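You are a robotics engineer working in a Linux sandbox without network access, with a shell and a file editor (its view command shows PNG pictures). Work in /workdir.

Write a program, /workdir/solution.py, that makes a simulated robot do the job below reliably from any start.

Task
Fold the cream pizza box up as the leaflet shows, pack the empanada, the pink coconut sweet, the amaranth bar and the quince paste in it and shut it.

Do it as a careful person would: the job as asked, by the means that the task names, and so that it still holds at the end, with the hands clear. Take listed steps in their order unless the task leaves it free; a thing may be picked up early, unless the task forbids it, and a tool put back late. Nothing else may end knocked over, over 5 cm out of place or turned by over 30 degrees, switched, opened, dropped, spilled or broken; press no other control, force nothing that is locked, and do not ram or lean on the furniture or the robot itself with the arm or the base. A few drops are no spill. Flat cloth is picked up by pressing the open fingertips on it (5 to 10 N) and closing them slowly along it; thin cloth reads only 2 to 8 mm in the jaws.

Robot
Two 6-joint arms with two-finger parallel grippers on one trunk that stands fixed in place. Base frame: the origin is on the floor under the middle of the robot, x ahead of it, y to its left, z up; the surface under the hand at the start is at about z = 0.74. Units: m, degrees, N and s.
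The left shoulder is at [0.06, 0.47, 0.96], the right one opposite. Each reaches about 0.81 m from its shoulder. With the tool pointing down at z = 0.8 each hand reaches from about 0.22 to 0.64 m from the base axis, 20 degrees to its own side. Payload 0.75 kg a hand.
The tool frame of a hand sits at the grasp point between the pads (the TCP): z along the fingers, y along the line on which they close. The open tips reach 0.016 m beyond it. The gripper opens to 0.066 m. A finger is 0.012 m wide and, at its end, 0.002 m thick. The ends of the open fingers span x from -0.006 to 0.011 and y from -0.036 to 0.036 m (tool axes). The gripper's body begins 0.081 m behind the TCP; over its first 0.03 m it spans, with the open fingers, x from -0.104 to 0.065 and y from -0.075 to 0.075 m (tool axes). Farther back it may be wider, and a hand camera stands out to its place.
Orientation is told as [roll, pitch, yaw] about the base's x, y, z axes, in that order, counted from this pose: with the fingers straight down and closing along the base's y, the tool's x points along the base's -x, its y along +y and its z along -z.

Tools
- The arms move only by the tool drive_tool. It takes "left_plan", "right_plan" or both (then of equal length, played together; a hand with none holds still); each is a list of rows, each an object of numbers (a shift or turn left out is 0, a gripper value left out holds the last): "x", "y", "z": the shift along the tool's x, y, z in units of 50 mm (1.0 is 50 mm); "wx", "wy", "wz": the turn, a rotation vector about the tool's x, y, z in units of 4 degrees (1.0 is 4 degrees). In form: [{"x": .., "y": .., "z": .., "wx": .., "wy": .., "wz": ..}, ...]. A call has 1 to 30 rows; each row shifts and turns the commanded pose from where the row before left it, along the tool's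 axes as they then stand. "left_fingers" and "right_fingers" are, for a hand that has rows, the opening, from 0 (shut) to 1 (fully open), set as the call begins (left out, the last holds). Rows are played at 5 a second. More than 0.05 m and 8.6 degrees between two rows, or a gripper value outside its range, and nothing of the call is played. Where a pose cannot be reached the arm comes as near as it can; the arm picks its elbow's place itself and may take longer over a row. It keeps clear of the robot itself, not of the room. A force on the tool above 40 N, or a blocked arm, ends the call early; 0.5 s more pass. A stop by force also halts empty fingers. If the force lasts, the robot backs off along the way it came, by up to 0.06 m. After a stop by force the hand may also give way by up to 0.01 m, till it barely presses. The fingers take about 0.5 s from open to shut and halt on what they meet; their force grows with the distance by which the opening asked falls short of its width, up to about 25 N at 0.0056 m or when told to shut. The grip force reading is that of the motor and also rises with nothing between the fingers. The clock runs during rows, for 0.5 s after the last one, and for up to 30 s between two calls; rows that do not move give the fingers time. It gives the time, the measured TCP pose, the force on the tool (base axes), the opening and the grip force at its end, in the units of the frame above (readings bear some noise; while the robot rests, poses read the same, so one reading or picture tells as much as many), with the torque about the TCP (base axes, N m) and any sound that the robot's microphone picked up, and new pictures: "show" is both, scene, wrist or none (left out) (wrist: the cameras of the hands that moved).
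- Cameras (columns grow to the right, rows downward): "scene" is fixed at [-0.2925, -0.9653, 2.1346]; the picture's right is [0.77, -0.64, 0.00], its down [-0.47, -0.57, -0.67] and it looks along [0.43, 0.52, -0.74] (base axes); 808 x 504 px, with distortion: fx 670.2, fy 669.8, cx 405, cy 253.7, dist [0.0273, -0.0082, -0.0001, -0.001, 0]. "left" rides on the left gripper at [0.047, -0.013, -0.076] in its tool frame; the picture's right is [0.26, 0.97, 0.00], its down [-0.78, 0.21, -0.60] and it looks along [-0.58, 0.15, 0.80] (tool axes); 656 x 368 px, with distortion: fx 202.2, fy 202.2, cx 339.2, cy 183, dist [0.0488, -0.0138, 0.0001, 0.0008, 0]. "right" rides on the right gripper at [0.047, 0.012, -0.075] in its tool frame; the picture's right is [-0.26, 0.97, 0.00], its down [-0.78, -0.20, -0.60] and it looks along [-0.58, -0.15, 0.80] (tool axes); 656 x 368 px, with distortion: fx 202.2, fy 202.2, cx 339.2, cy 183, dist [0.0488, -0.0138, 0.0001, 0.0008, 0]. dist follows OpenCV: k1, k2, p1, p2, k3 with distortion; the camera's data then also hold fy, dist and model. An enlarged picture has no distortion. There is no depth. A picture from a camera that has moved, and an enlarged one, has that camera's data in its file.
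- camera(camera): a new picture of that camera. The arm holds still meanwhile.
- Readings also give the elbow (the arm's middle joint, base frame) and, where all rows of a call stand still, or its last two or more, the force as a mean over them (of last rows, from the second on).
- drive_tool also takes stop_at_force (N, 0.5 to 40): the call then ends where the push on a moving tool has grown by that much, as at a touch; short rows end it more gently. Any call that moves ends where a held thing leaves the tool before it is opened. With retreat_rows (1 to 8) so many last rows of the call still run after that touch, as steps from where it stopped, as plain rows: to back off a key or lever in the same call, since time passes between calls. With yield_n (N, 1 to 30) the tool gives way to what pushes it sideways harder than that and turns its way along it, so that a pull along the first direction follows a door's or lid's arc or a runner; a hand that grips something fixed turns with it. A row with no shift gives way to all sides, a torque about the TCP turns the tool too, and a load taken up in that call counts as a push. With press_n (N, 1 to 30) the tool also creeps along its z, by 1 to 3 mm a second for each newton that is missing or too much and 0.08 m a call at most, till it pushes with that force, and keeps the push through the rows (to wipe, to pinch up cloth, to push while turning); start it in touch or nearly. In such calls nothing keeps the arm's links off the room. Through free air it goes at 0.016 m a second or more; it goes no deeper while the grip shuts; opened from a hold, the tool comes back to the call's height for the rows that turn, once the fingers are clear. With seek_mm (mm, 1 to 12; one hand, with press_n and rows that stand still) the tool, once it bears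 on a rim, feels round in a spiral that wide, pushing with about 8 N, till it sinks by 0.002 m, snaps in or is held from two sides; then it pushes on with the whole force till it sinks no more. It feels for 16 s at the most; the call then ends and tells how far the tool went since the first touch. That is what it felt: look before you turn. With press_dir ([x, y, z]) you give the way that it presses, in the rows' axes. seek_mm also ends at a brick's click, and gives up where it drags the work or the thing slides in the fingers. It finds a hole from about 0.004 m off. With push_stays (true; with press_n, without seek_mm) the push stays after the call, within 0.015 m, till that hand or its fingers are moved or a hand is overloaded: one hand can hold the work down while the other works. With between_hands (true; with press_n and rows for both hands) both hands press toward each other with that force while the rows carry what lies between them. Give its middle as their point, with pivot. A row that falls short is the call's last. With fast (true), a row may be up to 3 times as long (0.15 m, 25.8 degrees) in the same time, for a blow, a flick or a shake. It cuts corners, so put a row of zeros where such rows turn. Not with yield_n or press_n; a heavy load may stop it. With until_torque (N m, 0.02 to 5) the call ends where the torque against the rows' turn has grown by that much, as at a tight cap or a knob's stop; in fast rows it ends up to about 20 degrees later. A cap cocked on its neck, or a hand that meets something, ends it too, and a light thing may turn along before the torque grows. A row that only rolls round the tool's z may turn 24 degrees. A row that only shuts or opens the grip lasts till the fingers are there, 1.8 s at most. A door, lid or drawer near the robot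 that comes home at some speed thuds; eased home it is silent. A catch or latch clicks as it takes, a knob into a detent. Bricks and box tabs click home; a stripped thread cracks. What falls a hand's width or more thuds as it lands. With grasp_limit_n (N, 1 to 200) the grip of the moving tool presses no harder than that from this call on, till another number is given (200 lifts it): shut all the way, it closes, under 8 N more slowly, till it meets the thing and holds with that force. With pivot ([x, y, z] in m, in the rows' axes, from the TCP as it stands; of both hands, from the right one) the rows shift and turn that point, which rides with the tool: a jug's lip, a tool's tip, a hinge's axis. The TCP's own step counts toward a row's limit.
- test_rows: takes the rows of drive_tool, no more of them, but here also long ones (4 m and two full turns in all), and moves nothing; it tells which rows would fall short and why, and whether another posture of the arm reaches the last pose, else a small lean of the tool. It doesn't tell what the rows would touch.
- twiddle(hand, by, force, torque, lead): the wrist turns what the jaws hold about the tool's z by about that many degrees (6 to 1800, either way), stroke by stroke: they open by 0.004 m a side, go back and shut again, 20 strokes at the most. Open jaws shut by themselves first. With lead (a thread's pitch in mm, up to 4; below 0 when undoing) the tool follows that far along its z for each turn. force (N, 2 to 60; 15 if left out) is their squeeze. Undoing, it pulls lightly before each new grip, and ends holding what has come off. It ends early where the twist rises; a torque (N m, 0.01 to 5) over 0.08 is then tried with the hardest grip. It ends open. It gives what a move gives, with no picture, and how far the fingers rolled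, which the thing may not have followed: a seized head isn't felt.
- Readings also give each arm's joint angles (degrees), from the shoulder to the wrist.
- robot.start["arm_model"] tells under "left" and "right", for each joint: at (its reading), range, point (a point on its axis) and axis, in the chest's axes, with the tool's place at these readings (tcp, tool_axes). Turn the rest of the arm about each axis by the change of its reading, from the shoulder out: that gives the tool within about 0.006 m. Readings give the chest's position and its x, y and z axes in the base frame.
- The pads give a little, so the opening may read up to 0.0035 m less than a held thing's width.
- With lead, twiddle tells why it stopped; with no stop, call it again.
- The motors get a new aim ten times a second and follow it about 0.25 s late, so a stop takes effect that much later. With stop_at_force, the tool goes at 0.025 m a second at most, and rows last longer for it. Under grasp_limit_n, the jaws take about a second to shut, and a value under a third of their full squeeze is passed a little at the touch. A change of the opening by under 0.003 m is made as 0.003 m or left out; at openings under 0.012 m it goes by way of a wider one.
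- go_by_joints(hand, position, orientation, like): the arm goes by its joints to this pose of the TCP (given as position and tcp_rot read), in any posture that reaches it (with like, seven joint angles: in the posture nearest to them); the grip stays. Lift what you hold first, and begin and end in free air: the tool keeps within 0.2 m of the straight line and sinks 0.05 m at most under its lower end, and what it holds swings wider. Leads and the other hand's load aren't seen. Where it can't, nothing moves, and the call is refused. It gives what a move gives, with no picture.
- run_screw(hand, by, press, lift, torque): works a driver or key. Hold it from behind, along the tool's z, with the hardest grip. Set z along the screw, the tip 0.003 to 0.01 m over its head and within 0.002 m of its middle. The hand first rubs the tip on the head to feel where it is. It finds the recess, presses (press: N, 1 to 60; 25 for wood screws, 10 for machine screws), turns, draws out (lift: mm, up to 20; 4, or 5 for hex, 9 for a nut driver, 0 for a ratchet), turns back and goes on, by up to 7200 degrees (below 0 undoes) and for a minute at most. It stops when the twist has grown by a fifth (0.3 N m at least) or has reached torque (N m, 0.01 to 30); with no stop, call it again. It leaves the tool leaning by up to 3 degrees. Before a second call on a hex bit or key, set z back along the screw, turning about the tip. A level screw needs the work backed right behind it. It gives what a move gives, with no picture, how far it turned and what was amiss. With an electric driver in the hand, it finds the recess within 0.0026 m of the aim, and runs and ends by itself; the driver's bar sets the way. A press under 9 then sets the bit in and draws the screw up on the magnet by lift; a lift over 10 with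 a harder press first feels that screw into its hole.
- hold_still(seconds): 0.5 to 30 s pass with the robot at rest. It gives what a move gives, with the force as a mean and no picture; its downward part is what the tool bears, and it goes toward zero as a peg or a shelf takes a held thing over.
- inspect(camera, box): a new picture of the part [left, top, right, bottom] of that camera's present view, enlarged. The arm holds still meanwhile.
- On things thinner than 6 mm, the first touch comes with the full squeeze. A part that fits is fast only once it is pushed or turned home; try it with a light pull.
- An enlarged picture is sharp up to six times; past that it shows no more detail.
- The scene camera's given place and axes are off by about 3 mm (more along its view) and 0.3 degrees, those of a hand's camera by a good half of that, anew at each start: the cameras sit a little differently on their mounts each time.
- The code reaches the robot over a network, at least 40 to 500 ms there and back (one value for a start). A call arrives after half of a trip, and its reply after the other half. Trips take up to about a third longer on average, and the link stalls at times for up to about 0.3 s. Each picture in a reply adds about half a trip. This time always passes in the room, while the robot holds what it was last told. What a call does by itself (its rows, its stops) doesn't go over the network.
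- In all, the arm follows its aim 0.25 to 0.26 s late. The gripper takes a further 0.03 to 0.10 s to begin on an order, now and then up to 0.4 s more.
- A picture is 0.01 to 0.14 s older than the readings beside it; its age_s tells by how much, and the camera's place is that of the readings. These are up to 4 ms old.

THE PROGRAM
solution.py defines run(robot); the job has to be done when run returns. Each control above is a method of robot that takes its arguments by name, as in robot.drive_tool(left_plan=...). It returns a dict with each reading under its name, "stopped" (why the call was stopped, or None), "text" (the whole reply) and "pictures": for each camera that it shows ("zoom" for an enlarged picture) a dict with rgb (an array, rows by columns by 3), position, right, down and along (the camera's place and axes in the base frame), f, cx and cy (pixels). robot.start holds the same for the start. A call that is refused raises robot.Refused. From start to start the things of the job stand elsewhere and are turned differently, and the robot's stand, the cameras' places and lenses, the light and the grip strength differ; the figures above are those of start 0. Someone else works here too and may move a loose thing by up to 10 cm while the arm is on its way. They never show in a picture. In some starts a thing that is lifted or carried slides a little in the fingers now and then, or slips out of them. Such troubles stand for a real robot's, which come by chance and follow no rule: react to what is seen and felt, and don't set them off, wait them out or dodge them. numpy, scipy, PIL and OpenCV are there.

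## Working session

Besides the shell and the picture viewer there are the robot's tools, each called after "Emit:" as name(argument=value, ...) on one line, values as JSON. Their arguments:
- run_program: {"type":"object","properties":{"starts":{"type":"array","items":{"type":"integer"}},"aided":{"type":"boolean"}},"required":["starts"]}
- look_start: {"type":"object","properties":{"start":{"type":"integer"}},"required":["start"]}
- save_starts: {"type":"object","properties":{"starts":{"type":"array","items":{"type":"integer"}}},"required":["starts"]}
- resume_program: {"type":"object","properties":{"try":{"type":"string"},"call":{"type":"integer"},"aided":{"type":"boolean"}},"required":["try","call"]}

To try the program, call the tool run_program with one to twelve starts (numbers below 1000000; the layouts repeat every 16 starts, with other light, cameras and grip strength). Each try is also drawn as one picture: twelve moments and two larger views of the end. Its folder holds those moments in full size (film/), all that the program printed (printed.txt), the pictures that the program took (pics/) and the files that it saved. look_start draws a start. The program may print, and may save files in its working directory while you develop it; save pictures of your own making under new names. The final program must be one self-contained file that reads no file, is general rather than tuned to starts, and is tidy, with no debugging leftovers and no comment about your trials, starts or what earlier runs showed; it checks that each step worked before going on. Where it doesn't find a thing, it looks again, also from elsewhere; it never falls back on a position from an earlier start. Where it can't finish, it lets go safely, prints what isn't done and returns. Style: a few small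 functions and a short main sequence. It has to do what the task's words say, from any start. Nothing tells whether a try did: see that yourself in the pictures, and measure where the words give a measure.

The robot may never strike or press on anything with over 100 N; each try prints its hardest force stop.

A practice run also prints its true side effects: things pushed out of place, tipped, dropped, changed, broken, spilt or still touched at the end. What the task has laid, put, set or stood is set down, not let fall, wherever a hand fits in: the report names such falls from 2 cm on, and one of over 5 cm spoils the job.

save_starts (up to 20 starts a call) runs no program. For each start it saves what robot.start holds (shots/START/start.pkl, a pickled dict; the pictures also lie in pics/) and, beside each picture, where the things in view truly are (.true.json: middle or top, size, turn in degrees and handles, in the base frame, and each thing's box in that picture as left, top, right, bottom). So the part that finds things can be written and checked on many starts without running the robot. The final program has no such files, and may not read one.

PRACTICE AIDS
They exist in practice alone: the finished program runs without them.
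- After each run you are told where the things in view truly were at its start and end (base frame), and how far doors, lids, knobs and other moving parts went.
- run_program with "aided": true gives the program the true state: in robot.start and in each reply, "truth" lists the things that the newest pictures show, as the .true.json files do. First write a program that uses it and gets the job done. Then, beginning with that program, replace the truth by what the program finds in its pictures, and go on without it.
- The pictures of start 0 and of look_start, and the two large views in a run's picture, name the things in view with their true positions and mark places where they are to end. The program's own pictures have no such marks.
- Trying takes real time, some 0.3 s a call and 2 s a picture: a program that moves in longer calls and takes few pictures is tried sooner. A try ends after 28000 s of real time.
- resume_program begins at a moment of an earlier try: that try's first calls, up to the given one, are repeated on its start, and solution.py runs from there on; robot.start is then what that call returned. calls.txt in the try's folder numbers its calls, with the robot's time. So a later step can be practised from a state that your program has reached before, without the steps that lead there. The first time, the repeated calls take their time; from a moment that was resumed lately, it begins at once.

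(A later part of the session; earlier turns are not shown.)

Emit:
run_program(starts=[200,201,202,203,204,205,206,207,208,209,210,211])

```text
start 200: the program ran to its end; ended at 1487 s after 787 calls; force stops 0; side effects: none; picture: runs/081_start200/film.png
truly, at the start (base frame, m): cream pizza box middle [0.471, 0.051, 0.741], turned 9.0 degrees; empanada middle [0.388, -0.271, 0.759], turned 93.0 degrees; cream pizza box inside top [0.471, 0.053, 0.743], turned 9.0 degrees; pink coconut sweet middle [0.474, -0.259, 0.759], turned 3.0 degrees; amaranth bar middle [0.48, -0.362, 0.758], turned 89.0 degrees; quince paste middle [0.396, -0.374, 0.758], turned 97.0 degrees; sweets board middle [0.435, -0.316, 0.744], turned 3.0 degrees; cream pizza box left side middle [0.366, 0.034, 0.741], turned to -0.0 degrees (shut 90.0, open 0.0); cream pizza box left back ear middle [0.349, 0.144, 0.741], turned to 0.0 degrees (shut 90.0, open 0.0); cream pizza box left front ear middle [0.384, -0.077, 0.741], turned to -0.0 degrees (shut 90.0, open 0.0); cream pizza box inner wall middle [0.497, -0.114, 0.741], turned to 0.0 degrees (shut 90.0, open 0.0); cream pizza box wall top middle [0.493, -0.086, 0.741], turned to -0.0 degrees (shut 90.0, open 0.0); cream pizza box back wall middle [0.453, 0.161, 0.741], turned to -0.0 degrees (shut 90.0, open 0.0); cream pizza box front wall middle [0.488, -0.059, 0.741], turned to -0.0 degrees (shut 90.0, open 0.0); cream pizza box left lid wing middle [0.341, 0.254, 0.741], turned to 0.0 degrees (shut 90.0, open 0.0); cream pizza box lid middle [0.436, 0.266, 0.741], turned to 0.0 degrees (shut 90.0, open 0.0)
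truly, at the end (base frame, m): cream pizza box inside top [0.405, -0.044, 0.743], turned 2.0 degrees; cream pizza box wall top middle [0.408, -0.129, 0.791], turned to 84.6 degrees (shut 90.0, open 0.0); cream pizza box front wall middle [0.408, -0.132, 0.766], turned to 89.4 degrees (shut 90.0, open 0.0); cream pizza box lid flap middle [0.407, -0.12, 0.769], turned to 86.6 degrees (shut 90.0, open 0.0); sweets board middle [0.436, -0.316, 0.744], turned 3.0 degrees; cream pizza box left lid wing middle [0.329, -0.044, 0.771], turned to 92.2 degrees (shut 90.0, open 0.0); cream pizza box lid middle [0.405, -0.038, 0.79], turned to 93.0 degrees (shut 90.0, open 0.0); cream pizza box left side middle [0.324, -0.048, 0.766], turned to 90.5 degrees (shut 90.0, open 0.0); cream pizza box right lid wing middle [0.482, -0.039, 0.771], turned to 91.1 degrees (shut 90.0, open 0.0); cream pizza box right side middle [0.487, -0.043, 0.766], turned to 89.3 degrees (shut 90.0, open 0.0); cream pizza box back wall middle [0.402, 0.042, 0.766], turned to 87.5 degrees (shut 90.0, open 0.0)
truly, parts that move: cream pizza box left side turns from 90 (shut) to 0 (open) degrees: -0 at the start, -0 to 138.5 on the way, 90.5 at the end; cream pizza box left back ear turns from 90 (shut) to 0 (open) degrees: 0 at the start, -8.2 to 155.9 on the way, 89.5 at the end; cream pizza box left front ear turns from 90 (shut) to 0 (open) degrees: -0 at the start, -19.2 to 137.9 on the way, 89.6 at the end; cream pizza box inner wall turns from 90 (shut) to 0 (open) degrees: 0 at the start, -0.1 to 147.1 on the way, 94.5 at the end; cream pizza box wall top turns from 90 (shut) to 0 (open) degrees: -0 at the start, -0 to 86.4 on the way, 84.6 at the end; cream pizza box back wall turns from 90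 (shut) to 0 (open) degrees: -0 at the start, -0.1 to 90.5 on the way, 87.5 at the end; cream pizza box front wall turns from 90 (shut) to 0 (open) degrees: -0 at the start, -0.1 to 91.5 on the way, 89.4 at the end; cream pizza box left lid wing turns from 90 (shut) to 0 (open) degrees: 0 at the start, 0 to 156.3 on the way, 92.2 at the end
The box is folded, packed and shut.

start 201: the program ran to its end; ended at 1648 s after 829 calls; force stops 0; side effects: none; picture: runs/081_start201/film.png
truly, at the start (base frame, m): cream pizza box middle [0.399, 0.026, 0.741], turned -8.0 degrees; empanada middle [0.413, -0.248, 0.759], turned 102.0 degrees; cream pizza box inside top [0.399, 0.028, 0.743], turned -8.0 degrees; pink coconut sweet middle [0.496, -0.224, 0.759], turned 12.0 degrees; amaranth bar middle [0.517, -0.325, 0.758], turned 98.0 degrees; quince paste middle [0.436, -0.348, 0.758], turned 106.0 degrees; sweets board middle [0.466, -0.286, 0.744], turned 12.0 degrees; cream pizza box left side middle [0.294, 0.042, 0.741], turned to 0.0 degrees (shut 90.0, open 0.0); cream pizza box inner wall middle [0.375, -0.139, 0.741], turned to 0.0 degrees (shut 90.0, open 0.0); cream pizza box back wall middle [0.415, 0.136, 0.741], turned to -0.0 degrees (shut 90.0, open 0.0); cream pizza box left back ear middle [0.31, 0.151, 0.741], turned to 0.0 degrees (shut 90.0, open 0.0); cream pizza box front wall middle [0.383, -0.084, 0.741], turned to -0.0 degrees (shut 90.0, open 0.0); cream pizza box left front ear middle [0.278, -0.07, 0.741], turned to -0.0 degrees (shut 90.0, open 0.0); cream pizza box wall top middle [0.379, -0.112, 0.741], turned to -0.0 degrees (shut 90.0, open 0.0); cream pizza box right side middle [0.504, 0.011, 0.741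], turned to 0.0 degrees (shut 90.0, open 0.0); cream pizza box right back ear middle [0.52, 0.12, 0.741], turned to 0.0 degrees (shut 90.0, open 0.0)
truly, at the end (base frame, m): cream pizza box inside top [0.394, -0.058, 0.743], turned 1.0 degrees; cream pizza box wall top middle [0.395, -0.143, 0.791], turned to 86.8 degrees (shut 90.0, open 0.0); cream pizza box front wall middle [0.395, -0.147, 0.766], turned to 89.4 degrees (shut 90.0, open 0.0); cream pizza box lid flap middle [0.395, -0.135, 0.771], turned to 87.2 degrees (shut 90.0, open 0.0); sweets board middle [0.467, -0.285, 0.744], turned 12.0 degrees; cream pizza box lid middle [0.394, -0.053, 0.791], turned to 92.4 degrees (shut 90.0, open 0.0); cream pizza box left lid wing middle [0.318, -0.057, 0.772], turned to 93.1 degrees (shut 90.0, open 0.0); cream pizza box left side middle [0.312, -0.061, 0.766], turned to 89.2 degrees (shut 90.0, open 0.0); cream pizza box right lid wing middle [0.469, -0.055, 0.772], turned to 94.9 degrees (shut 90.0, open 0.0); cream pizza box right side middle [0.475, -0.059, 0.766], turned to 89.3 degrees (shut 90.0, open 0.0); cream pizza box back wall middle [0.392, 0.028, 0.766], turned to 87.5 degrees (shut 90.0, open 0.0)
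truly, parts that move: cream pizza box left side turns from 90 (shut) to 0 (open) degrees: 0 at the start, 0 to 141 on the way, 89.2 at the end; cream pizza box inner wall turns from 90 (shut) to 0 (open) degrees: 0 at the start, 0 to 148 on the way, 92.3 at the end; cream pizza box back wall turns from 90 (shut) to 0 (open) degrees: -0 at the start, -0.1 to 90.5 on the way, 87.5 at the end; cream pizza box left back ear turns from 90 (shut) to 0 (open) degrees: 0 at the start, -13.4 to 152.7 on the way, 89.5 at the end; cream pizza box front wall turns from 90 (shut) to 0 (open) degrees: -0 at the start, -0.1 to 90.7 on the way, 89.4 at the end; cream pizza box left front ear turns from 90 (shut) to 0 (open) degrees: -0 at the start, -16.9 to 136.2 on the way, 89.6 at the end; cream pizza box wall top turns from 90 (shut) to 0 (open) degrees: -0 at the start, -0.9 to 88.6 on the way, 86.8 at the end; cream pizza box right side turns from 90 (shut) to 0 (open) degrees: 0 at the start, 0 to 138.8 on the way, 89.3 at the end
The box is folded, packed and shut.

start 202: the program ran to its end; ended at 1923 s after 904 calls; force stops 1, the hardest at 40 N; side effects: none; picture: runs/081_start202/film.png
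truly, at the start (base frame, m): cream pizza box middle [0.517, 0.189, 0.741], turned -29.0 degrees; empanada middle [0.442, -0.297, 0.759], turned 152.0 degrees; cream pizza box inside top [0.518, 0.19, 0.743], turned -29.0 degrees; pink coconut sweet middle [0.477, -0.217, 0.759], turned 62.0 degrees; amaranth bar middle [0.568, -0.266, 0.758], turned 148.0 degrees; quince paste middle [0.534, -0.343, 0.758], turned 156.0 degrees; cream pizza box left front ear middle [0.37, 0.141, 0.741], turned to -0.0 degrees (shut 90.0, open 0.0); cream pizza box inner wall middle [0.437, 0.043, 0.741], turned to 0.0 degrees (shut 90.0, open 0.0); cream pizza box wall top middle [0.45, 0.067, 0.741], turned to -0.0 degrees (shut 90.0, open 0.0); cream pizza box front wall middle [0.464, 0.091, 0.741], turned to -0.0 degrees (shut 90.0, open 0.0); sweets board middle [0.505, -0.28, 0.744], turned 62.0 degrees; cream pizza box left side middle [0.424, 0.24, 0.741], turned to 0.0 degrees (shut 90.0, open 0.0); cream pizza box right front ear middle [0.556, 0.039, 0.741], turned to -0.0 degrees (shut 90.0, open 0.0); cream pizza box right side middle [0.61, 0.138, 0.741], turned to 0.0 degrees (shut 90.0, open 0.0); cream pizza box left back ear middle [0.477, 0.337, 0.741], turned to 0.0 degrees (shut 90.0, open 0.0); cream pizza box back wall middle [0.571, 0.287, 0.741], turned to -0.0 degrees (shut 90.0, open 0.0)
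truly, at the end (base frame, m): cream pizza box inside top [0.398, -0.053, 0.743], turned 1.0 degrees; cream pizza box wall top middle [0.4, -0.138, 0.791], turned to 88.0 degrees (shut 90.0, open 0.0); cream pizza box front wall middle [0.4, -0.142, 0.766], turned to 89.4 degrees (shut 90.0, open 0.0); cream pizza box lid flap middle [0.399, -0.13, 0.769], turned to 86.9 degrees (shut 90.0, open 0.0); cream pizza box left lid wing middle [0.322, -0.053, 0.771], turned to 92.6 degrees (shut 90.0, open 0.0); cream pizza box lid middle [0.398, -0.048, 0.79], turned to 92.8 degrees (shut 90.0, open 0.0); cream pizza box left side middle [0.316, -0.057, 0.766], turned to 89.2 degrees (shut 90.0, open 0.0); sweets board middle [0.507, -0.279, 0.744], turned 62.0 degrees; cream pizza box right lid wing middle [0.473, -0.049, 0.771], turned to 96.3 degrees (shut 90.0, open 0.0); cream pizza box right side middle [0.48, -0.053, 0.766], turned to 89.2 degrees (shut 90.0, open 0.0); cream pizza box back wall middle [0.396, 0.033, 0.766], turned to 87.5 degrees (shut 90.0, open 0.0)
truly, parts that move: cream pizza box left front ear turns from 90 (shut) to 0 (open) degrees: -0 at the start, -20.9 to 137.9 on the way, 89.6 at the end; cream pizza box inner wall turns from 90 (shut) to 0 (open) degrees: 0 at the start, 0 to 151.3 on the way, 91.1 at the end; cream pizza box wall top turns from 90 (shut) to 0 (open) degrees: -0 at the start, -0 to 89.9 on the way, 88 at the end; cream pizza box front wall turns from 90 (shut) to 0 (open) degrees: -0 at the start, -0.1 to 90.6 on the way, 89.4 at the end; cream pizza box left side turns from 90 (shut) to 0 (open) degrees: 0 at the start, 0 to 141.4 on the way, 89.2 at the end; cream pizza box right front ear turns from 90 (shut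) to 0 (open) degrees: -0 at the start, -26.8 to 139.6 on the way, 89.6 at the end; cream pizza box right side turns from 90 (shut) to 0 (open) degrees: 0 at the start, 0 to 139.2 on the way, 89.2 at the end; cream pizza box left back ear turns from 90 (shut) to 0 (open) degrees: 0 at the start, -14.3 to 154.1 on the way, 89.5 at the end
fold_lid_panels: the left hand was stopped
The box is folded, packed and shut.

start 203: the program ran to its end; ended at 1759 s after 897 calls; force stops 0; side effects: none; picture: runs/081_start203/film.png
truly, at the start (base frame, m): cream pizza box middle [0.382, 0.055, 0.741], turned 52.0 degrees; empanada middle [0.377, -0.336, 0.759], turned 178.0 degrees; cream pizza box inside top [0.381, 0.056, 0.743], turned 52.0 degrees; pink coconut sweet middle [0.374, -0.249, 0.759], turned 88.0 degrees; amaranth bar middle [0.477, -0.253, 0.758], turned 174.0 degrees; quince paste middle [0.48, -0.337, 0.758], turned -178.0 degrees; sweets board middle [0.427, -0.293, 0.744], turned 88.0 degrees; cream pizza box left side middle [0.316, -0.028, 0.741], turned to 0.0 degrees (shut 90.0, open 0.0); cream pizza box left back ear middle [0.23, 0.041, 0.741], turned to 0.0 degrees (shut 90.0, open 0.0); cream pizza box back wall middle [0.295, 0.124, 0.741], turned to -0.0 degrees (shut 90.0, open 0.0); cream pizza box left front ear middle [0.405, -0.098, 0.741], turned to -0.0 degrees (shut 90.0, open 0.0); cream pizza box left lid wing middle [0.15, 0.117, 0.741], turned to 0.0 degrees (shut 90.0, open 0.0); cream pizza box front wall middle [0.469, -0.014, 0.741], turned to -0.0 degrees (shut 90.0, open 0.0); cream pizza box lid middle [0.212, 0.19, 0.741], turned to -0.0 degrees (shut 90.0, open 0.0); cream pizza box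 right side middle [0.448, 0.138, 0.741], turned to -0.0 degrees (shut 90.0, open 0.0); cream pizza box wall top middle [0.491, -0.031, 0.741], turned to -0.0 degrees (shut 90.0, open 0.0)
truly, at the end (base frame, m): cream pizza box middle [0.38, -0.058, 0.741], turned -2.0 degrees; cream pizza box inside top [0.381, -0.057, 0.743], turned -2.0 degrees; cream pizza box wall top middle [0.377, -0.142, 0.791], turned to 83.6 degrees (shut 90.0, open 0.0); cream pizza box front wall middle [0.377, -0.145, 0.766], turned to 89.4 degrees (shut 90.0, open 0.0); cream pizza box inner wall middle [0.378, -0.138, 0.767], turned to 95.6 degrees (shut 90.0, open 0.0); cream pizza box lid flap middle [0.378, -0.133, 0.769], turned to 86.7 degrees (shut 90.0, open 0.0); sweets board middle [0.429, -0.292, 0.744], turned 88.0 degrees; cream pizza box lid middle [0.381, -0.051, 0.79], turned to 92.9 degrees (shut 90.0, open 0.0); cream pizza box left lid wing middle [0.305, -0.052, 0.771], turned to 92.6 degrees (shut 90.0, open 0.0); cream pizza box left side middle [0.299, -0.055, 0.766], turned to 89.5 degrees (shut 90.0, open 0.0); cream pizza box right lid wing middle [0.456, -0.057, 0.771], turned to 94.0 degrees (shut 90.0, open 0.0); cream pizza box right side middle [0.462, -0.061, 0.766], turned to 89.3 degrees (shut 90.0, open 0.0); cream pizza box back wall middle [0.384, 0.029, 0.766], turned to 87.5 degrees (shut 90.0, open 0.0)
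truly, parts that move: cream pizza box left side turns from 90 (shut) to 0 (open) degrees: 0 at the start, 0 to 140.8 on the way, 89.5 at the end; cream pizza box left back ear turns from 90 (shut) to 0 (open) degrees: 0 at the start, -13 to 150.4 on the way, 89.4 at the end; cream pizza box back wall turns from 90 (shut) to 0 (open) degrees: -0 at the start, -0.1 to 90.5 on the way, 87.5 at the end; cream pizza box left front ear turns from 90 (shut) to 0 (open) degrees: -0 at the start, -25.1 to 135.2 on the way, 89.6 at the end; cream pizza box left lid wing turns from 90 (shut) to 0 (open) degrees: 0 at the start, 0 to 156.5 on the way, 92.6 at the end; cream pizza box front wall turns from 90 (shut) to 0 (open) degrees: -0 at the start, -0.1 to 90.6 on the way, 89.4 at the end; cream pizza box lid turns from 90 (shut) to 0 (open) degrees: -0 at the start, -0.6 to 92.9 on the way, 92.9 at the end; cream pizza box right side turns from 90 (shut) to 0 (open) degrees: -0 at the start, -0 to 140.3 on the way, 89.3 at the end
The box is folded, packed and shut.

start 204: the program ran to its end; ended at 1445 s after 850 calls; force stops 1, the hardest at 43 N; side effects: none; picture: runs/081_start204/film.png
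truly, at the start (base frame, m): cream pizza box middle [0.461, 0.041, 0.741], turned -8.0 degrees; empanada middle [0.463, -0.394, 0.759], turned -104.0 degrees; cream pizza box inside top [0.461, 0.043, 0.743], turned -8.0 degrees; pink coconut sweet middle [0.377, -0.381, 0.759], turned 166.0 degrees; amaranth bar middle [0.401, -0.281, 0.758], turned -108.0 degrees; quince paste middle [0.484, -0.294, 0.758], turned -100.0 degrees; cream pizza box left front ear middle [0.341, -0.056, 0.741], turned to -0.0 degrees (shut 90.0, open 0.0); cream pizza box left side middle [0.355, 0.055, 0.741], turned to 0.0 degrees (shut 90.0, open 0.0); sweets board middle [0.431, -0.337, 0.744], turned 166.0 degrees; cream pizza box front wall middle [0.446, -0.069, 0.741], turned to -0.0 degrees (shut 90.0, open 0.0); cream pizza box wall top middle [0.442, -0.097, 0.741], turned to -0.0 degrees (shut 90.0, open 0.0); cream pizza box inner wall middle [0.438, -0.124, 0.741], turned to 0.0 degrees (shut 90.0, open 0.0); cream pizza box left back ear middle [0.37, 0.165, 0.741], turned to 0.0 degrees (shut 90.0, open 0.0); cream pizza box back wall middle [0.475, 0.151, 0.741], turned to -0.0 degrees (shut 90.0, open 0.0); cream pizza box right front ear middle [0.551, -0.084, 0.741], turned to -0.0 degrees (shut 90.0, open 0.0); cream pizza box right side middle [0.566, 0.027, 0.741], turned to 0.0 degrees (shut 90.0, open 0.0)
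truly, at the end (base frame, m): cream pizza box inside top [0.386, -0.054, 0.743], turned 1.0 degrees; cream pizza box wall top middle [0.387, -0.139, 0.791], turned to 85.7 degrees (shut 90.0, open 0.0); cream pizza box front wall middle [0.387, -0.142, 0.766], turned to 89.4 degrees (shut 90.0, open 0.0); cream pizza box inner wall middle [0.387, -0.135, 0.767], turned to 93.4 degrees (shut 90.0, open 0.0); cream pizza box lid flap middle [0.387, -0.131, 0.769], turned to 86.7 degrees (shut 90.0, open 0.0); sweets board middle [0.431, -0.337, 0.744], turned 166.0 degrees; cream pizza box left lid wing middle [0.31, -0.052, 0.771], turned to 92.2 degrees (shut 90.0, open 0.0); cream pizza box left side middle [0.304, -0.056, 0.766], turned to 89.3 degrees (shut 90.0, open 0.0); cream pizza box lid middle [0.386, -0.048, 0.79], turned to 93.0 degrees (shut 90.0, open 0.0); cream pizza box right lid wing middle [0.461, -0.05, 0.771], turned to 96.9 degrees (shut 90.0, open 0.0); cream pizza box right side middle [0.468, -0.054, 0.766], turned to 89.3 degrees (shut 90.0, open 0.0); cream pizza box back wall middle [0.385, 0.032, 0.766], turned to 87.5 degrees (shut 90.0, open 0.0)
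truly, parts that move: cream pizza box left front ear turns from 90 (shut) to 0 (open) degrees: -0 at the start, -25.2 to 136.4 on the way, 89.6 at the end; cream pizza box left side turns from 90 (shut) to 0 (open) degrees: 0 at the start, 0 to 140.3 on the way, 89.3 at the end; cream pizza box front wall turns from 90 (shut) to 0 (open) degrees: -0 at the start, -0.1 to 90.6 on the way, 89.4 at the end; cream pizza box wall top turns from 90 (shut) to 0 (open) degrees: -0 at the start, -1.1 to 87.5 on the way, 85.7 at the end; cream pizza box inner wall turns from 90 (shut) to 0 (open) degrees: 0 at the start, 0 to 146.9 on the way, 93.4 at the end; cream pizza box left back ear turns from 90 (shut) to 0 (open) degrees: 0 at the start, -11.9 to 153.9 on the way, 89.4 at the end; cream pizza box back wall turns from 90 (shut) to 0 (open) degrees: -0 at the start, -0.1 to 90.5 on the way, 87.5 at the end; cream pizza box right front ear turns from 90 (shut) to 0 (open) degrees: -0 at the start, -25.8 to 139.9 on the way, 89.6 at the end
fold_sides: the left hand was stopped
The box is folded, packed and shut.

start 205: the program ran to its end; ended at 1468 s after 828 calls; force stops 0; side effects: none; picture: runs/081_start205/film.png
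truly, at the start (base frame, m): cream pizza box middle [0.435, 0.091, 0.741], turned 31.0 degrees; empanada middle [0.476, -0.284, 0.759], turned 117.0 degrees; cream pizza box inside top [0.434, 0.093, 0.743], turned 31.0 degrees; pink coconut sweet middle [0.549, -0.238, 0.759], turned 27.0 degrees; amaranth bar middle [0.597, -0.33, 0.758], turned 113.0 degrees; quince paste middle [0.525, -0.374, 0.758], turned 121.0 degrees; cream pizza box left side middle [0.344, 0.037, 0.741], turned to 0.0 degrees (shut 90.0, open 0.0); cream pizza box left back ear middle [0.287, 0.132, 0.741], turned to 0.0 degrees (shut 90.0, open 0.0); cream pizza box back wall middle [0.378, 0.187, 0.741], turned to -0.0 degrees (shut 90.0, open 0.0); cream pizza box left front ear middle [0.402, -0.06, 0.741], turned to -0.0 degrees (shut 90.0, open 0.0); cream pizza box left lid wing middle [0.24, 0.232, 0.741], turned to 0.0 degrees (shut 90.0, open 0.0); cream pizza box front wall middle [0.492, -0.004, 0.741], turned to -0.0 degrees (shut 90.0, open 0.0); cream pizza box lid middle [0.324, 0.278, 0.741], turned to -0.0 degrees (shut 90.0, open 0.0); sweets board middle [0.537, -0.306, 0.744], turned 27.0 degrees; cream pizza box wall top middle [0.506, -0.028, 0.741], turned to -0.0 degrees (shut 90.0, open 0.0); cream pizza box right side middle [0.526, 0.146, 0.741], turned to -0.0 degrees (shut 90.0, open 0.0)
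truly, at the end (base frame, m): cream pizza box middle [0.387, -0.057, 0.741], turned -1.0 degrees; cream pizza box inside top [0.387, -0.055, 0.743], turned -1.0 degrees; cream pizza box wall top middle [0.387, -0.141, 0.791], turned to 86.8 degrees (shut 90.0, open 0.0); cream pizza box front wall middle [0.386, -0.144, 0.766], turned to 89.4 degrees (shut 90.0, open 0.0); cream pizza box lid flap middle [0.387, -0.132, 0.771], turned to 87.2 degrees (shut 90.0, open 0.0); cream pizza box lid middle [0.387, -0.05, 0.791], turned to 92.4 degrees (shut 90.0, open 0.0); cream pizza box left lid wing middle [0.311, -0.052, 0.772], turned to 92.3 degrees (shut 90.0, open 0.0); cream pizza box left side middle [0.306, -0.056, 0.766], turned to 89.6 degrees (shut 90.0, open 0.0); cream pizza box right lid wing middle [0.463, -0.054, 0.772], turned to 93.6 degrees (shut 90.0, open 0.0); sweets board middle [0.537, -0.306, 0.744], turned 27.0 degrees; cream pizza box right side middle [0.469, -0.058, 0.766], turned to 89.2 degrees (shut 90.0, open 0.0); cream pizza box back wall middle [0.388, 0.031, 0.766], turned to 87.4 degrees (shut 90.0, open 0.0)
truly, parts that move: cream pizza box left side turns from 90 (shut) to 0 (open) degrees: 0 at the start, 0 to 142.2 on the way, 89.6 at the end; cream pizza box left back ear turns from 90 (shut) to 0 (open) degrees: 0 at the start, -17.1 to 153.1 on the way, 89.4 at the end; cream pizza box back wall turns from 90 (shut) to 0 (open) degrees: -0 at the start, -0.1 to 90.5 on the way, 87.4 at the end; cream pizza box left front ear turns from 90 (shut) to 0 (open) degrees: -0 at the start, -20.6 to 139.5 on the way, 89.6 at the end; cream pizza box left lid wing turns from 90 (shut) to 0 (open) degrees: 0 at the start, 0 to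 156.2 on the way, 92.3 at the end; cream pizza box front wall turns from 90 (shut) to 0 (open) degrees: -0 at the start, -0.1 to 90.6 on the way, 89.4 at the end; cream pizza box lid turns from 90 (shut) to 0 (open) degrees: -0 at the start, -0.7 to 92.4 on the way, 92.4 at the end; cream pizza box wall top turns from 90 (shut) to 0 (open) degrees: -0 at the start, -1.2 to 88.6 on the way, 86.8 at the end
The box is folded, packed and shut.

start 206: the program ran to its end; ended at 1674 s after 839 calls; force stops 0; side effects: none; picture: runs/081_start206/film.png
truly, at the start (base frame, m): cream pizza box middle [0.423, 0.105, 0.741], turned -15.0 degrees; empanada middle [0.554, -0.321, 0.759], turned -60.0 degrees; cream pizza box inside top [0.423, 0.107, 0.743], turned -15.0 degrees; pink coconut sweet middle [0.482, -0.37, 0.759], turned -150.0 degrees; amaranth bar middle [0.432, -0.28, 0.758], turned -64.0 degrees; quince paste middle [0.501, -0.233, 0.758], turned -56.0 degrees; sweets board middle [0.492, -0.301, 0.744], turned -150.0 degrees; cream pizza box left front ear middle [0.291, 0.025, 0.741], turned to -0.0 degrees (shut 90.0, open 0.0); cream pizza box left side middle [0.321, 0.133, 0.741], turned to 0.0 degrees (shut 90.0, open 0.0); cream pizza box front wall middle [0.394, -0.002, 0.741], turned to -0.0 degrees (shut 90.0, open 0.0); cream pizza box wall top middle [0.386, -0.029, 0.741], turned to -0.0 degrees (shut 90.0, open 0.0); cream pizza box inner wall middle [0.379, -0.056, 0.741], turned to 0.0 degrees (shut 90.0, open 0.0); cream pizza box left back ear middle [0.35, 0.24, 0.741], turned to 0.0 degrees (shut 90.0, open 0.0); cream pizza box right front ear middle [0.496, -0.031, 0.741], turned to -0.0 degrees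 (shut 90.0, open 0.0); cream pizza box right side middle [0.525, 0.077, 0.741], turned to 0.0 degrees (shut 90.0, open 0.0); cream pizza box back wall middle [0.452, 0.212, 0.741], turned to -0.0 degrees (shut 90.0, open 0.0)
truly, at the end (base frame, m): cream pizza box inside top [0.386, -0.05, 0.743], turned 1.0 degrees; cream pizza box wall top middle [0.387, -0.136, 0.791], turned to 86.8 degrees (shut 90.0, open 0.0); cream pizza box front wall middle [0.387, -0.139, 0.766], turned to 89.4 degrees (shut 90.0, open 0.0); cream pizza box lid flap middle [0.387, -0.127, 0.771], turned to 87.1 degrees (shut 90.0, open 0.0); cream pizza box inner wall middle [0.387, -0.132, 0.767], turned to 92.3 degrees (shut 90.0, open 0.0); cream pizza box lid middle [0.386, -0.045, 0.791], turned to 92.5 degrees (shut 90.0, open 0.0); cream pizza box left lid wing middle [0.31, -0.049, 0.772], turned to 92.7 degrees (shut 90.0, open 0.0); cream pizza box left side middle [0.304, -0.053, 0.766], turned to 89.3 degrees (shut 90.0, open 0.0); sweets board middle [0.492, -0.301, 0.744], turned -151.0 degrees; cream pizza box right lid wing middle [0.461, -0.047, 0.772], turned to 94.4 degrees (shut 90.0, open 0.0); cream pizza box right side middle [0.467, -0.051, 0.766], turned to 89.3 degrees (shut 90.0, open 0.0); cream pizza box left back ear middle [0.33, 0.031, 0.766], turned to 89.4 degrees (shut 90.0, open 0.0); cream pizza box back wall middle [0.385, 0.036, 0.766], turned to 87.4 degrees (shut 90.0, open 0.0)
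truly, parts that move: cream pizza box left front ear turns from 90 (shut) to 0 (open) degrees: -0 at the start, -25.5 to 136.1 on the way, 89.6 at the end; cream pizza box left side turns from 90 (shut) to 0 (open) degrees: 0 at the start, 0 to 140.3 on the way, 89.3 at the end; cream pizza box front wall turns from 90 (shut) to 0 (open) degrees: -0 at the start, -0.1 to 90.7 on the way, 89.4 at the end; cream pizza box wall top turns from 90 (shut) to 0 (open) degrees: -0 at the start, -0 to 88.6 on the way, 86.8 at the end; cream pizza box inner wall turns from 90 (shut) to 0 (open) degrees: 0 at the start, 0 to 147.5 on the way, 92.3 at the end; cream pizza box left back ear turns from 90 (shut) to 0 (open) degrees: 0 at the start, -12 to 153.9 on the way, 89.4 at the end; cream pizza box right front ear turns from 90 (shut) to 0 (open) degrees: -0 at the start, -24.6 to 140.7 on the way, 89.6 at the end; cream pizza box right side turns from 90 (shut) to 0 (open) degrees: 0 at the start, 0 to 142 on the way, 89.3 at the end
The box is folded, packed and shut.

start 207: the program ran to its end; ended at 1554 s after 858 calls; force stops 0; side effects: none; picture: runs/081_start207/film.png
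truly, at the start (base frame, m): cream pizza box middle [0.432, 0.029, 0.741], turned 24.0 degrees; empanada middle [0.419, -0.283, 0.759], turned 46.0 degrees; cream pizza box inside top [0.431, 0.03, 0.743], turned 24.0 degrees; pink coconut sweet middle [0.486, -0.339, 0.759], turned -44.0 degrees; amaranth bar middle [0.414, -0.413, 0.758], turned 42.0 degrees; quince paste middle [0.349, -0.359, 0.758], turned 50.0 degrees; cream pizza box left side middle [0.335, -0.015, 0.741], turned to 0.0 degrees (shut 90.0, open 0.0); cream pizza box left back ear middle [0.29, 0.086, 0.741], turned to 0.0 degrees (shut 90.0, open 0.0); cream pizza box left front ear middle [0.382, -0.117, 0.741], turned to -0.0 degrees (shut 90.0, open 0.0); sweets board middle [0.418, -0.349, 0.744], turned -44.0 degrees; cream pizza box back wall middle [0.386, 0.13, 0.741], turned to -0.0 degrees (shut 90.0, open 0.0); cream pizza box front wall middle [0.478, -0.073, 0.741], turned to -0.0 degrees (shut 90.0, open 0.0); cream pizza box wall top middle [0.489, -0.098, 0.741], turned to -0.0 degrees (shut 90.0, open 0.0); cream pizza box left lid wing middle [0.253, 0.19, 0.741], turned to 0.0 degrees (shut 90.0, open 0.0); cream pizza box inner wall middle [0.501, -0.123, 0.741], turned to 0.0 degrees (shut 90.0, open 0.0); cream pizza box lid middle [0.342, 0.227, 0.741], turned to -0.0 degrees (shut 90.0, open 0.0)
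truly, at the end (base frame, m): cream pizza box inside top [0.395, -0.047, 0.743], turned 0.0 degrees; cream pizza box wall top middle [0.396, -0.132, 0.791], turned to 87.8 degrees (shut 90.0, open 0.0); cream pizza box front wall middle [0.396, -0.135, 0.766], turned to 89.4 degrees (shut 90.0, open 0.0); cream pizza box inner wall middle [0.396, -0.128, 0.767], turned to 91.4 degrees (shut 90.0, open 0.0); cream pizza box lid flap middle [0.396, -0.124, 0.769], turned to 86.7 degrees (shut 90.0, open 0.0); sweets board middle [0.419, -0.348, 0.744], turned -44.0 degrees; cream pizza box lid middle [0.395, -0.042, 0.79], turned to 93.0 degrees (shut 90.0, open 0.0); cream pizza box left lid wing middle [0.319, -0.045, 0.771], turned to 92.3 degrees (shut 90.0, open 0.0); cream pizza box left side middle [0.314, -0.049, 0.766], turned to 89.3 degrees (shut 90.0, open 0.0); cream pizza box right lid wing middle [0.471, -0.044, 0.771], turned to 95.2 degrees (shut 90.0, open 0.0); cream pizza box right side middle [0.477, -0.048, 0.766], turned to 89.3 degrees (shut 90.0, open 0.0); cream pizza box back wall middle [0.395, 0.039, 0.766], turned to 87.6 degrees (shut 90.0, open 0.0)
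truly, parts that move: cream pizza box left side turns from 90 (shut) to 0 (open) degrees: 0 at the start, 0 to 141.4 on the way, 89.3 at the end; cream pizza box left back ear turns from 90 (shut) to 0 (open) degrees: 0 at the start, -14.3 to 151.3 on the way, 89.6 at the end; cream pizza box left front ear turns from 90 (shut) to 0 (open) degrees: -0 at the start, -19.7 to 135.7 on the way, 89.6 at the end; cream pizza box back wall turns from 90 (shut) to 0 (open) degrees: -0 at the start, -0.1 to 90.5 on the way, 87.6 at the end; cream pizza box front wall turns from 90 (shut) to 0 (open) degrees: -0 at the start, -0.1 to 90.9 on the way, 89.4 at the end; cream pizza box wall top turns from 90 (shut) to 0 (open) degrees: -0 at the start, -1.1 to 89.6 on the way, 87.8 at the end; cream pizza box left lid wing turns from 90 (shut) to 0 (open) degrees: 0 at the start, 0 to 155.7 on the way, 92.3 at the end; cream pizza box inner wall turns from 90 (shut) to 0 (open) degrees: 0 at the start, 0 to 145.8 on the way, 91.4 at the end
The box is folded, packed and shut.

start 208: the program ran to its end; ended at 1446 s after 861 calls; force stops 0; side effects: none; picture: runs/081_start208/film.png
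truly, at the start (base frame, m): cream pizza box middle [0.457, 0.025, 0.741], turned -22.0 degrees; empanada middle [0.49, -0.38, 0.759], turned -95.0 degrees; cream pizza box inside top [0.458, 0.026, 0.743], turned -22.0 degrees; pink coconut sweet middle [0.404, -0.38, 0.759], turned 175.0 degrees; amaranth bar middle [0.413, -0.277, 0.758], turned -99.0 degrees; quince paste middle [0.497, -0.278, 0.758], turned -91.0 degrees; cream pizza box left side middle [0.359, 0.065, 0.741], turned to 0.0 degrees (shut 90.0, open 0.0); cream pizza box left front ear middle [0.317, -0.039, 0.741], turned to -0.0 degrees (shut 90.0, open 0.0); sweets board middle [0.45, -0.329, 0.744], turned 175.0 degrees; cream pizza box front wall middle [0.415, -0.078, 0.741], turned to -0.0 degrees (shut 90.0, open 0.0); cream pizza box wall top middle [0.404, -0.104, 0.741], turned to -0.0 degrees (shut 90.0, open 0.0); cream pizza box inner wall middle [0.394, -0.129, 0.741], turned to 0.0 degrees (shut 90.0, open 0.0); cream pizza box left back ear middle [0.402, 0.167, 0.741], turned to 0.0 degrees (shut 90.0, open 0.0); cream pizza box back wall middle [0.5, 0.128, 0.741], turned to -0.0 degrees (shut 90.0, open 0.0); cream pizza box right side middle [0.556, -0.016, 0.741], turned to 0.0 degrees (shut 90.0, open 0.0); cream pizza box right front ear middle [0.513, -0.12, 0.741], turned to -0.0 degrees (shut 90.0, open 0.0)
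truly, at the end (base frame, m): cream pizza box inside top [0.406, -0.039, 0.743], turned 2.0 degrees; cream pizza box wall top middle [0.408, -0.124, 0.79], turned to 91.2 degrees (shut 90.0, open 0.0); cream pizza box front wall middle [0.409, -0.128, 0.766], turned to 89.4 degrees (shut 90.0, open 0.0); cream pizza box lid flap middle [0.408, -0.116, 0.771], turned to 87.2 degrees (shut 90.0, open 0.0); sweets board middle [0.451, -0.328, 0.744], turned 175.0 degrees; cream pizza box left lid wing middle [0.329, -0.039, 0.772], turned to 92.0 degrees (shut 90.0, open 0.0); cream pizza box lid middle [0.406, -0.034, 0.791], turned to 92.3 degrees (shut 90.0, open 0.0); cream pizza box left side middle [0.324, -0.043, 0.766], turned to 89.6 degrees (shut 90.0, open 0.0); cream pizza box right lid wing middle [0.481, -0.034, 0.772], turned to 93.6 degrees (shut 90.0, open 0.0); cream pizza box right side middle [0.487, -0.038, 0.766], turned to 89.5 degrees (shut 90.0, open 0.0); cream pizza box back wall middle [0.403, 0.047, 0.766], turned to 87.4 degrees (shut 90.0, open 0.0)
truly, parts that move: cream pizza box left side turns from 90 (shut) to 0 (open) degrees: 0 at the start, 0 to 139.3 on the way, 89.6 at the end; cream pizza box left front ear turns from 90 (shut) to 0 (open) degrees: -0 at the start, -28.2 to 136.9 on the way, 89.6 at the end; cream pizza box front wall turns from 90 (shut) to 0 (open) degrees: -0 at the start, -0.1 to 90.9 on the way, 89.4 at the end; cream pizza box wall top turns from 90 (shut) to 0 (open) degrees: -0 at the start, -0.8 to 93 on the way, 91.2 at the end; cream pizza box inner wall turns from 90 (shut) to 0 (open) degrees: 0 at the start, 0 to 147.8 on the way, 88 at the end; cream pizza box left back ear turns from 90 (shut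) to 0 (open) degrees: 0 at the start, -10 to 147.7 on the way, 89.4 at the end; cream pizza box back wall turns from 90 (shut) to 0 (open) degrees: -0 at the start, -0.1 to 90.5 on the way, 87.4 at the end; cream pizza box right side turns from 90 (shut) to 0 (open) degrees: 0 at the start, 0 to 137.5 on the way, 89.5 at the end
The box is folded, packed and shut.

start 209: the program ran to its end; ended at 1596 s after 962 calls; force stops 0; side effects: none; picture: runs/081_start209/film.png
truly, at the start (base frame, m): cream pizza box middle [0.428, 0.063, 0.741], turned 1.0 degrees; empanada middle [0.444, -0.359, 0.759], turned -163.0 degrees; cream pizza box inside top [0.428, 0.065, 0.743], turned 1.0 degrees; pink coconut sweet middle [0.413, -0.279, 0.759], turned 107.0 degrees; amaranth bar middle [0.512, -0.249, 0.758], turned -167.0 degrees; quince paste middle [0.542, -0.328, 0.758], turned -159.0 degrees; sweets board middle [0.478, -0.303, 0.744], turned 107.0 degrees; cream pizza box left side middle [0.322, 0.062, 0.741], turned to 0.0 degrees (shut 90.0, open 0.0); cream pizza box left front ear middle [0.323, -0.05, 0.741], turned to -0.0 degrees (shut 90.0, open 0.0); cream pizza box front wall middle [0.429, -0.048, 0.741], turned to -0.0 degrees (shut 90.0, open 0.0); cream pizza box wall top middle [0.429, -0.076, 0.741], turned to -0.0 degrees (shut 90.0, open 0.0); cream pizza box left back ear middle [0.321, 0.173, 0.741], turned to 0.0 degrees (shut 90.0, open 0.0); cream pizza box inner wall middle [0.43, -0.103, 0.741], turned to 0.0 degrees (shut 90.0, open 0.0); cream pizza box back wall middle [0.427, 0.175, 0.741], turned to -0.0 degrees (shut 90.0, open 0.0); cream pizza box right side middle [0.534, 0.065, 0.741], turned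 to 0.0 degrees (shut 90.0, open 0.0); cream pizza box right front ear middle [0.535, -0.048, 0.741], turned to -0.0 degrees (shut 90.0, open 0.0)
truly, at the end (base frame, m): cream pizza box middle [0.403, -0.059, 0.741], turned -1.0 degrees; cream pizza box inside top [0.403, -0.058, 0.743], turned -1.0 degrees; cream pizza box wall top middle [0.401, -0.143, 0.791], turned to 86.5 degrees (shut 90.0, open 0.0); cream pizza box front wall middle [0.401, -0.146, 0.766], turned to 89.4 degrees (shut 90.0, open 0.0); cream pizza box lid flap middle [0.401, -0.135, 0.769], turned to 86.8 degrees (shut 90.0, open 0.0); sweets board middle [0.478, -0.303, 0.744], turned 106.0 degrees; cream pizza box lid middle [0.403, -0.052, 0.79], turned to 92.9 degrees (shut 90.0, open 0.0); cream pizza box left lid wing middle [0.327, -0.054, 0.771], turned to 94.0 degrees (shut 90.0, open 0.0); cream pizza box left side middle [0.321, -0.058, 0.766], turned to 89.3 degrees (shut 90.0, open 0.0); cream pizza box right lid wing middle [0.478, -0.057, 0.771], turned to 94.1 degrees (shut 90.0, open 0.0); cream pizza box right side middle [0.484, -0.061, 0.766], turned to 89.3 degrees (shut 90.0, open 0.0); cream pizza box back wall middle [0.404, 0.028, 0.766], turned to 87.5 degrees (shut 90.0, open 0.0)
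truly, parts that move: cream pizza box left side turns from 90 (shut) to 0 (open) degrees: 0 at the start, 0 to 142.5 on the way, 89.3 at the end; cream pizza box left front ear turns from 90 (shut) to 0 (open) degrees: -0 at the start, -21.6 to 139.9 on the way, 89.6 at the end; cream pizza box front wall turns from 90 (shut) to 0 (open) degrees: -0 at the start, -0.1 to 90.6 on the way, 89.4 at the end; cream pizza box wall top turns from 90 (shut) to 0 (open) degrees: -0 at the start, -0 to 88.2 on the way, 86.5 at the end; cream pizza box left back ear turns from 90 (shut) to 0 (open) degrees: 0 at the start, -18 to 151.1 on the way, 89.5 at the end; cream pizza box inner wall turns from 90 (shut) to 0 (open) degrees: 0 at the start, 0 to 145.5 on the way, 92.7 at the end; cream pizza box back wall turns from 90 (shut) to 0 (open) degrees: -0 at the start, -0.1 to 90.5 on the way, 87.5 at the end; cream pizza box right side turns from 90 (shut) to 0 (open) degrees: 0 at the start, 0 to 140.6 on the way, 89.3 at the end
fold_lid_panels: the left wing does not stay folded
fold_lid_panels: the left wing does not stay folded
The box is folded, packed and shut.

start 210: the program ran to its end; ended at 1523 s after 792 calls; force stops 0; side effects: none; picture: runs/081_start210/film.png
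truly, at the start (base frame, m): cream pizza box middle [0.419, 0.199, 0.741], turned -2.0 degrees; empanada middle [0.506, -0.229, 0.759], turned 39.0 degrees; cream pizza box inside top [0.419, 0.2, 0.743], turned -2.0 degrees; pink coconut sweet middle [0.566, -0.292, 0.759], turned -51.0 degrees; amaranth bar middle [0.486, -0.357, 0.758], turned 35.0 degrees; quince paste middle [0.428, -0.296, 0.758], turned 43.0 degrees; sweets board middle [0.497, -0.294, 0.744], turned -51.0 degrees; cream pizza box left front ear middle [0.309, 0.09, 0.741], turned to -0.0 degrees (shut 90.0, open 0.0); cream pizza box inner wall middle [0.413, 0.032, 0.741], turned to 0.0 degrees (shut 90.0, open 0.0); cream pizza box wall top middle [0.414, 0.06, 0.741], turned to -0.0 degrees (shut 90.0, open 0.0); cream pizza box front wall middle [0.415, 0.088, 0.741], turned to -0.0 degrees (shut 90.0, open 0.0); cream pizza box left side middle [0.313, 0.203, 0.741], turned to 0.0 degrees (shut 90.0, open 0.0); cream pizza box right front ear middle [0.521, 0.083, 0.741], turned to -0.0 degrees (shut 90.0, open 0.0); cream pizza box left back ear middle [0.317, 0.313, 0.741], turned to 0.0 degrees (shut 90.0, open 0.0); cream pizza box right side middle [0.525, 0.195, 0.741], turned to 0.0 degrees (shut 90.0, open 0.0); cream pizza box back wall middle [0.423, 0.31, 0.741], turned to -0.0 degrees (shut 90.0, open 0.0)
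truly, at the end (base frame, m): cream pizza box inside top [0.408, -0.043, 0.743], turned 1.0 degrees; cream pizza box wall top middle [0.41, -0.128, 0.791], turned to 87.0 degrees (shut 90.0, open 0.0); cream pizza box front wall middle [0.41, -0.132, 0.766], turned to 89.4 degrees (shut 90.0, open 0.0); cream pizza box inner wall middle [0.41, -0.125, 0.767], turned to 92.1 degrees (shut 90.0, open 0.0); cream pizza box lid flap middle [0.41, -0.12, 0.767], turned to 86.0 degrees (shut 90.0, open 0.0); cream pizza box lid middle [0.408, -0.038, 0.789], turned to 93.8 degrees (shut 90.0, open 0.0); sweets board middle [0.499, -0.293, 0.744], turned -51.0 degrees; cream pizza box left side middle [0.327, -0.046, 0.766], turned to 89.5 degrees (shut 90.0, open 0.0); cream pizza box left lid wing middle [0.332, -0.042, 0.77], turned to 93.1 degrees (shut 90.0, open 0.0); cream pizza box right lid wing middle [0.484, -0.04, 0.77], turned to 95.0 degrees (shut 90.0, open 0.0); cream pizza box right side middle [0.49, -0.044, 0.766], turned to 89.4 degrees (shut 90.0, open 0.0); cream pizza box back wall middle [0.407, 0.043, 0.766], turned to 87.5 degrees (shut 90.0, open 0.0)
truly, parts that move: cream pizza box left front ear turns from 90 (shut) to 0 (open) degrees: -0 at the start, -23.3 to 137.4 on the way, 89.6 at the end; cream pizza box inner wall turns from 90 (shut) to 0 (open) degrees: 0 at the start, 0 to 150.7 on the way, 92.1 at the end; cream pizza box wall top turns from 90 (shut) to 0 (open) degrees: -0 at the start, -1.5 to 89 on the way, 87 at the end; cream pizza box front wall turns from 90 (shut) to 0 (open) degrees: -0 at the start, -0.1 to 91 on the way, 89.4 at the end; cream pizza box left side turns from 90 (shut) to 0 (open) degrees: 0 at the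 start, 0 to 141 on the way, 89.5 at the end; cream pizza box right front ear turns from 90 (shut) to 0 (open) degrees: -0 at the start, -27.4 to 139.4 on the way, 89.6 at the end; cream pizza box left back ear turns from 90 (shut) to 0 (open) degrees: 0 at the start, -13.5 to 151.4 on the way, 89.4 at the end; cream pizza box right side turns from 90 (shut) to 0 (open) degrees: 0 at the start, 0 to 137.7 on the way, 89.4 at the end
The box is folded, packed and shut.

start 211: the program ran to its end; ended at 1409 s after 868 calls; force stops 1, the hardest at 40 N; side effects: none; picture: runs/081_start211/film.png
truly, at the start (base frame, m): cream pizza box middle [0.431, 0.072, 0.741], turned 29.0 degrees; empanada middle [0.427, -0.345, 0.759], turned -157.0 degrees; cream pizza box inside top [0.43, 0.074, 0.743], turned 29.0 degrees; pink coconut sweet middle [0.387, -0.268, 0.759], turned 113.0 degrees; amaranth bar middle [0.482, -0.228, 0.758], turned -161.0 degrees; quince paste middle [0.521, -0.303, 0.758], turned -153.0 degrees; sweets board middle [0.454, -0.285, 0.744], turned 113.0 degrees; cream pizza box left side middle [0.338, 0.021, 0.741], turned to 0.0 degrees (shut 90.0, open 0.0); cream pizza box left back ear middle [0.285, 0.118, 0.741], turned to 0.0 degrees (shut 90.0, open 0.0); cream pizza box back wall middle [0.377, 0.17, 0.741], turned to -0.0 degrees (shut 90.0, open 0.0); cream pizza box left front ear middle [0.393, -0.078, 0.741], turned to -0.0 degrees (shut 90.0, open 0.0); cream pizza box front wall middle [0.485, -0.025, 0.741], turned to -0.0 degrees (shut 90.0, open 0.0); cream pizza box wall top middle [0.498, -0.05, 0.741], turned to -0.0 degrees (shut 90.0, open 0.0); cream pizza box right side middle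 [0.524, 0.124, 0.741], turned to 0.0 degrees (shut 90.0, open 0.0); cream pizza box left lid wing middle [0.24, 0.219, 0.741], turned to 0.0 degrees (shut 90.0, open 0.0); cream pizza box inner wall middle [0.512, -0.074, 0.741], turned to 0.0 degrees (shut 90.0, open 0.0)
truly, at the end (base frame, m): cream pizza box inside top [0.385, -0.051, 0.743], turned 1.0 degrees; cream pizza box wall top middle [0.386, -0.137, 0.791], turned to 85.0 degrees (shut 90.0, open 0.0); cream pizza box front wall middle [0.386, -0.14, 0.766], turned to 89.4 degrees (shut 90.0, open 0.0); cream pizza box lid flap middle [0.386, -0.128, 0.77], turned to 86.9 degrees (shut 90.0, open 0.0); cream pizza box inner wall middle [0.386, -0.133, 0.767], turned to 94.2 degrees (shut 90.0, open 0.0); sweets board middle [0.454, -0.285, 0.744], turned 113.0 degrees; cream pizza box lid middle [0.385, -0.046, 0.79], turned to 92.7 degrees (shut 90.0, open 0.0); cream pizza box left lid wing middle [0.308, -0.05, 0.771], turned to 91.7 degrees (shut 90.0, open 0.0); cream pizza box left side middle [0.303, -0.054, 0.766], turned to 89.2 degrees (shut 90.0, open 0.0); cream pizza box right lid wing middle [0.462, -0.048, 0.771], turned to 90.1 degrees (shut 90.0, open 0.0); cream pizza box right side middle [0.467, -0.052, 0.766], turned to 89.2 degrees (shut 90.0, open 0.0); cream pizza box back wall middle [0.384, 0.035, 0.766], turned to 87.4 degrees (shut 90.0, open 0.0); pizza box leaflet middle [0.711, 0.233, 0.873], turned -87.0 degrees
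truly, parts that move: cream pizza box left side turns from 90 (shut) to 0 (open) degrees: 0 at the start, 0 to 139.7 on the way, 89.2 at the end; cream pizza box left back ear turns from 90 (shut) to 0 (open) degrees: 0 at the start, -10.8 to 152.4 on the way, 89.4 at the end; cream pizza box back wall turns from 90 (shut) to 0 (open) degrees: -0 at the start, -0.1 to 90.5 on the way, 87.4 at the end; cream pizza box left front ear turns from 90 (shut) to 0 (open) degrees: -0 at the start, -25.4 to 135 on the way, 89.6 at the end; cream pizza box front wall turns from 90 (shut) to 0 (open) degrees: -0 at the start, -0.1 to 90.6 on the way, 89.4 at the end; cream pizza box wall top turns from 90 (shut) to 0 (open) degrees: -0 at the start, -0 to 86.7 on the way, 85 at the end; cream pizza box right side turns from 90 (shut) to 0 (open) degrees: 0 at the start, 0 to 143.6 on the way, 89.2 at the end; cream pizza box left lid wing turns from 90 (shut) to 0 (open) degrees: 0 at the start, 0 to 156.7 on the way, 91.7 at the end
fold_sides: the left hand was stopped
The box is folded, packed and shut.
```

```bash
cd /workdir; cp solution.py tmp/solution_081.py; ls runs/081_start200 runs/081_start200/film; ls runs/081_start200/pics | wc -l; ls runs/081_start200/pics | tail -30; tail -5 runs/081_start200/calls.txt; du -sh runs
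```

```text
runs/081_start200:
calls.txt
film
film.png
pics
printed.txt
solution.py

runs/081_start200/film:
00_0s.png
01_36s.png
02_88s.png
03_131s.png
04_214s.png
05_315s.png
06_521s.png
07_716s.png
08_885s.png
09_1040s.png
10_1290s.png
11_1487s.png
470
781_left.json
781_left.png
782_right.json
782_right.png
789_right.json
789_right.png
792_right.json
792_right.png
793_left.json
793_left.png
794_right.json
794_right.png
797_right.json
797_right.png
798_left.json
798_left.png
804_left.json
804_left.png
805_right.json
805_right.png
815_right.json
815_right.png
816_left.json
816_left.png
839_right.json
839_right.png
840_left.json
840_left.png
841_right.json
841_right.png
783 1470.9 s drive_tool
784 1472.9 s drive_tool
785 1479.7 s drive_tool
786 1482.5 s drive_tool
787 1486.9 s drive_tool
4.7G	runs
```

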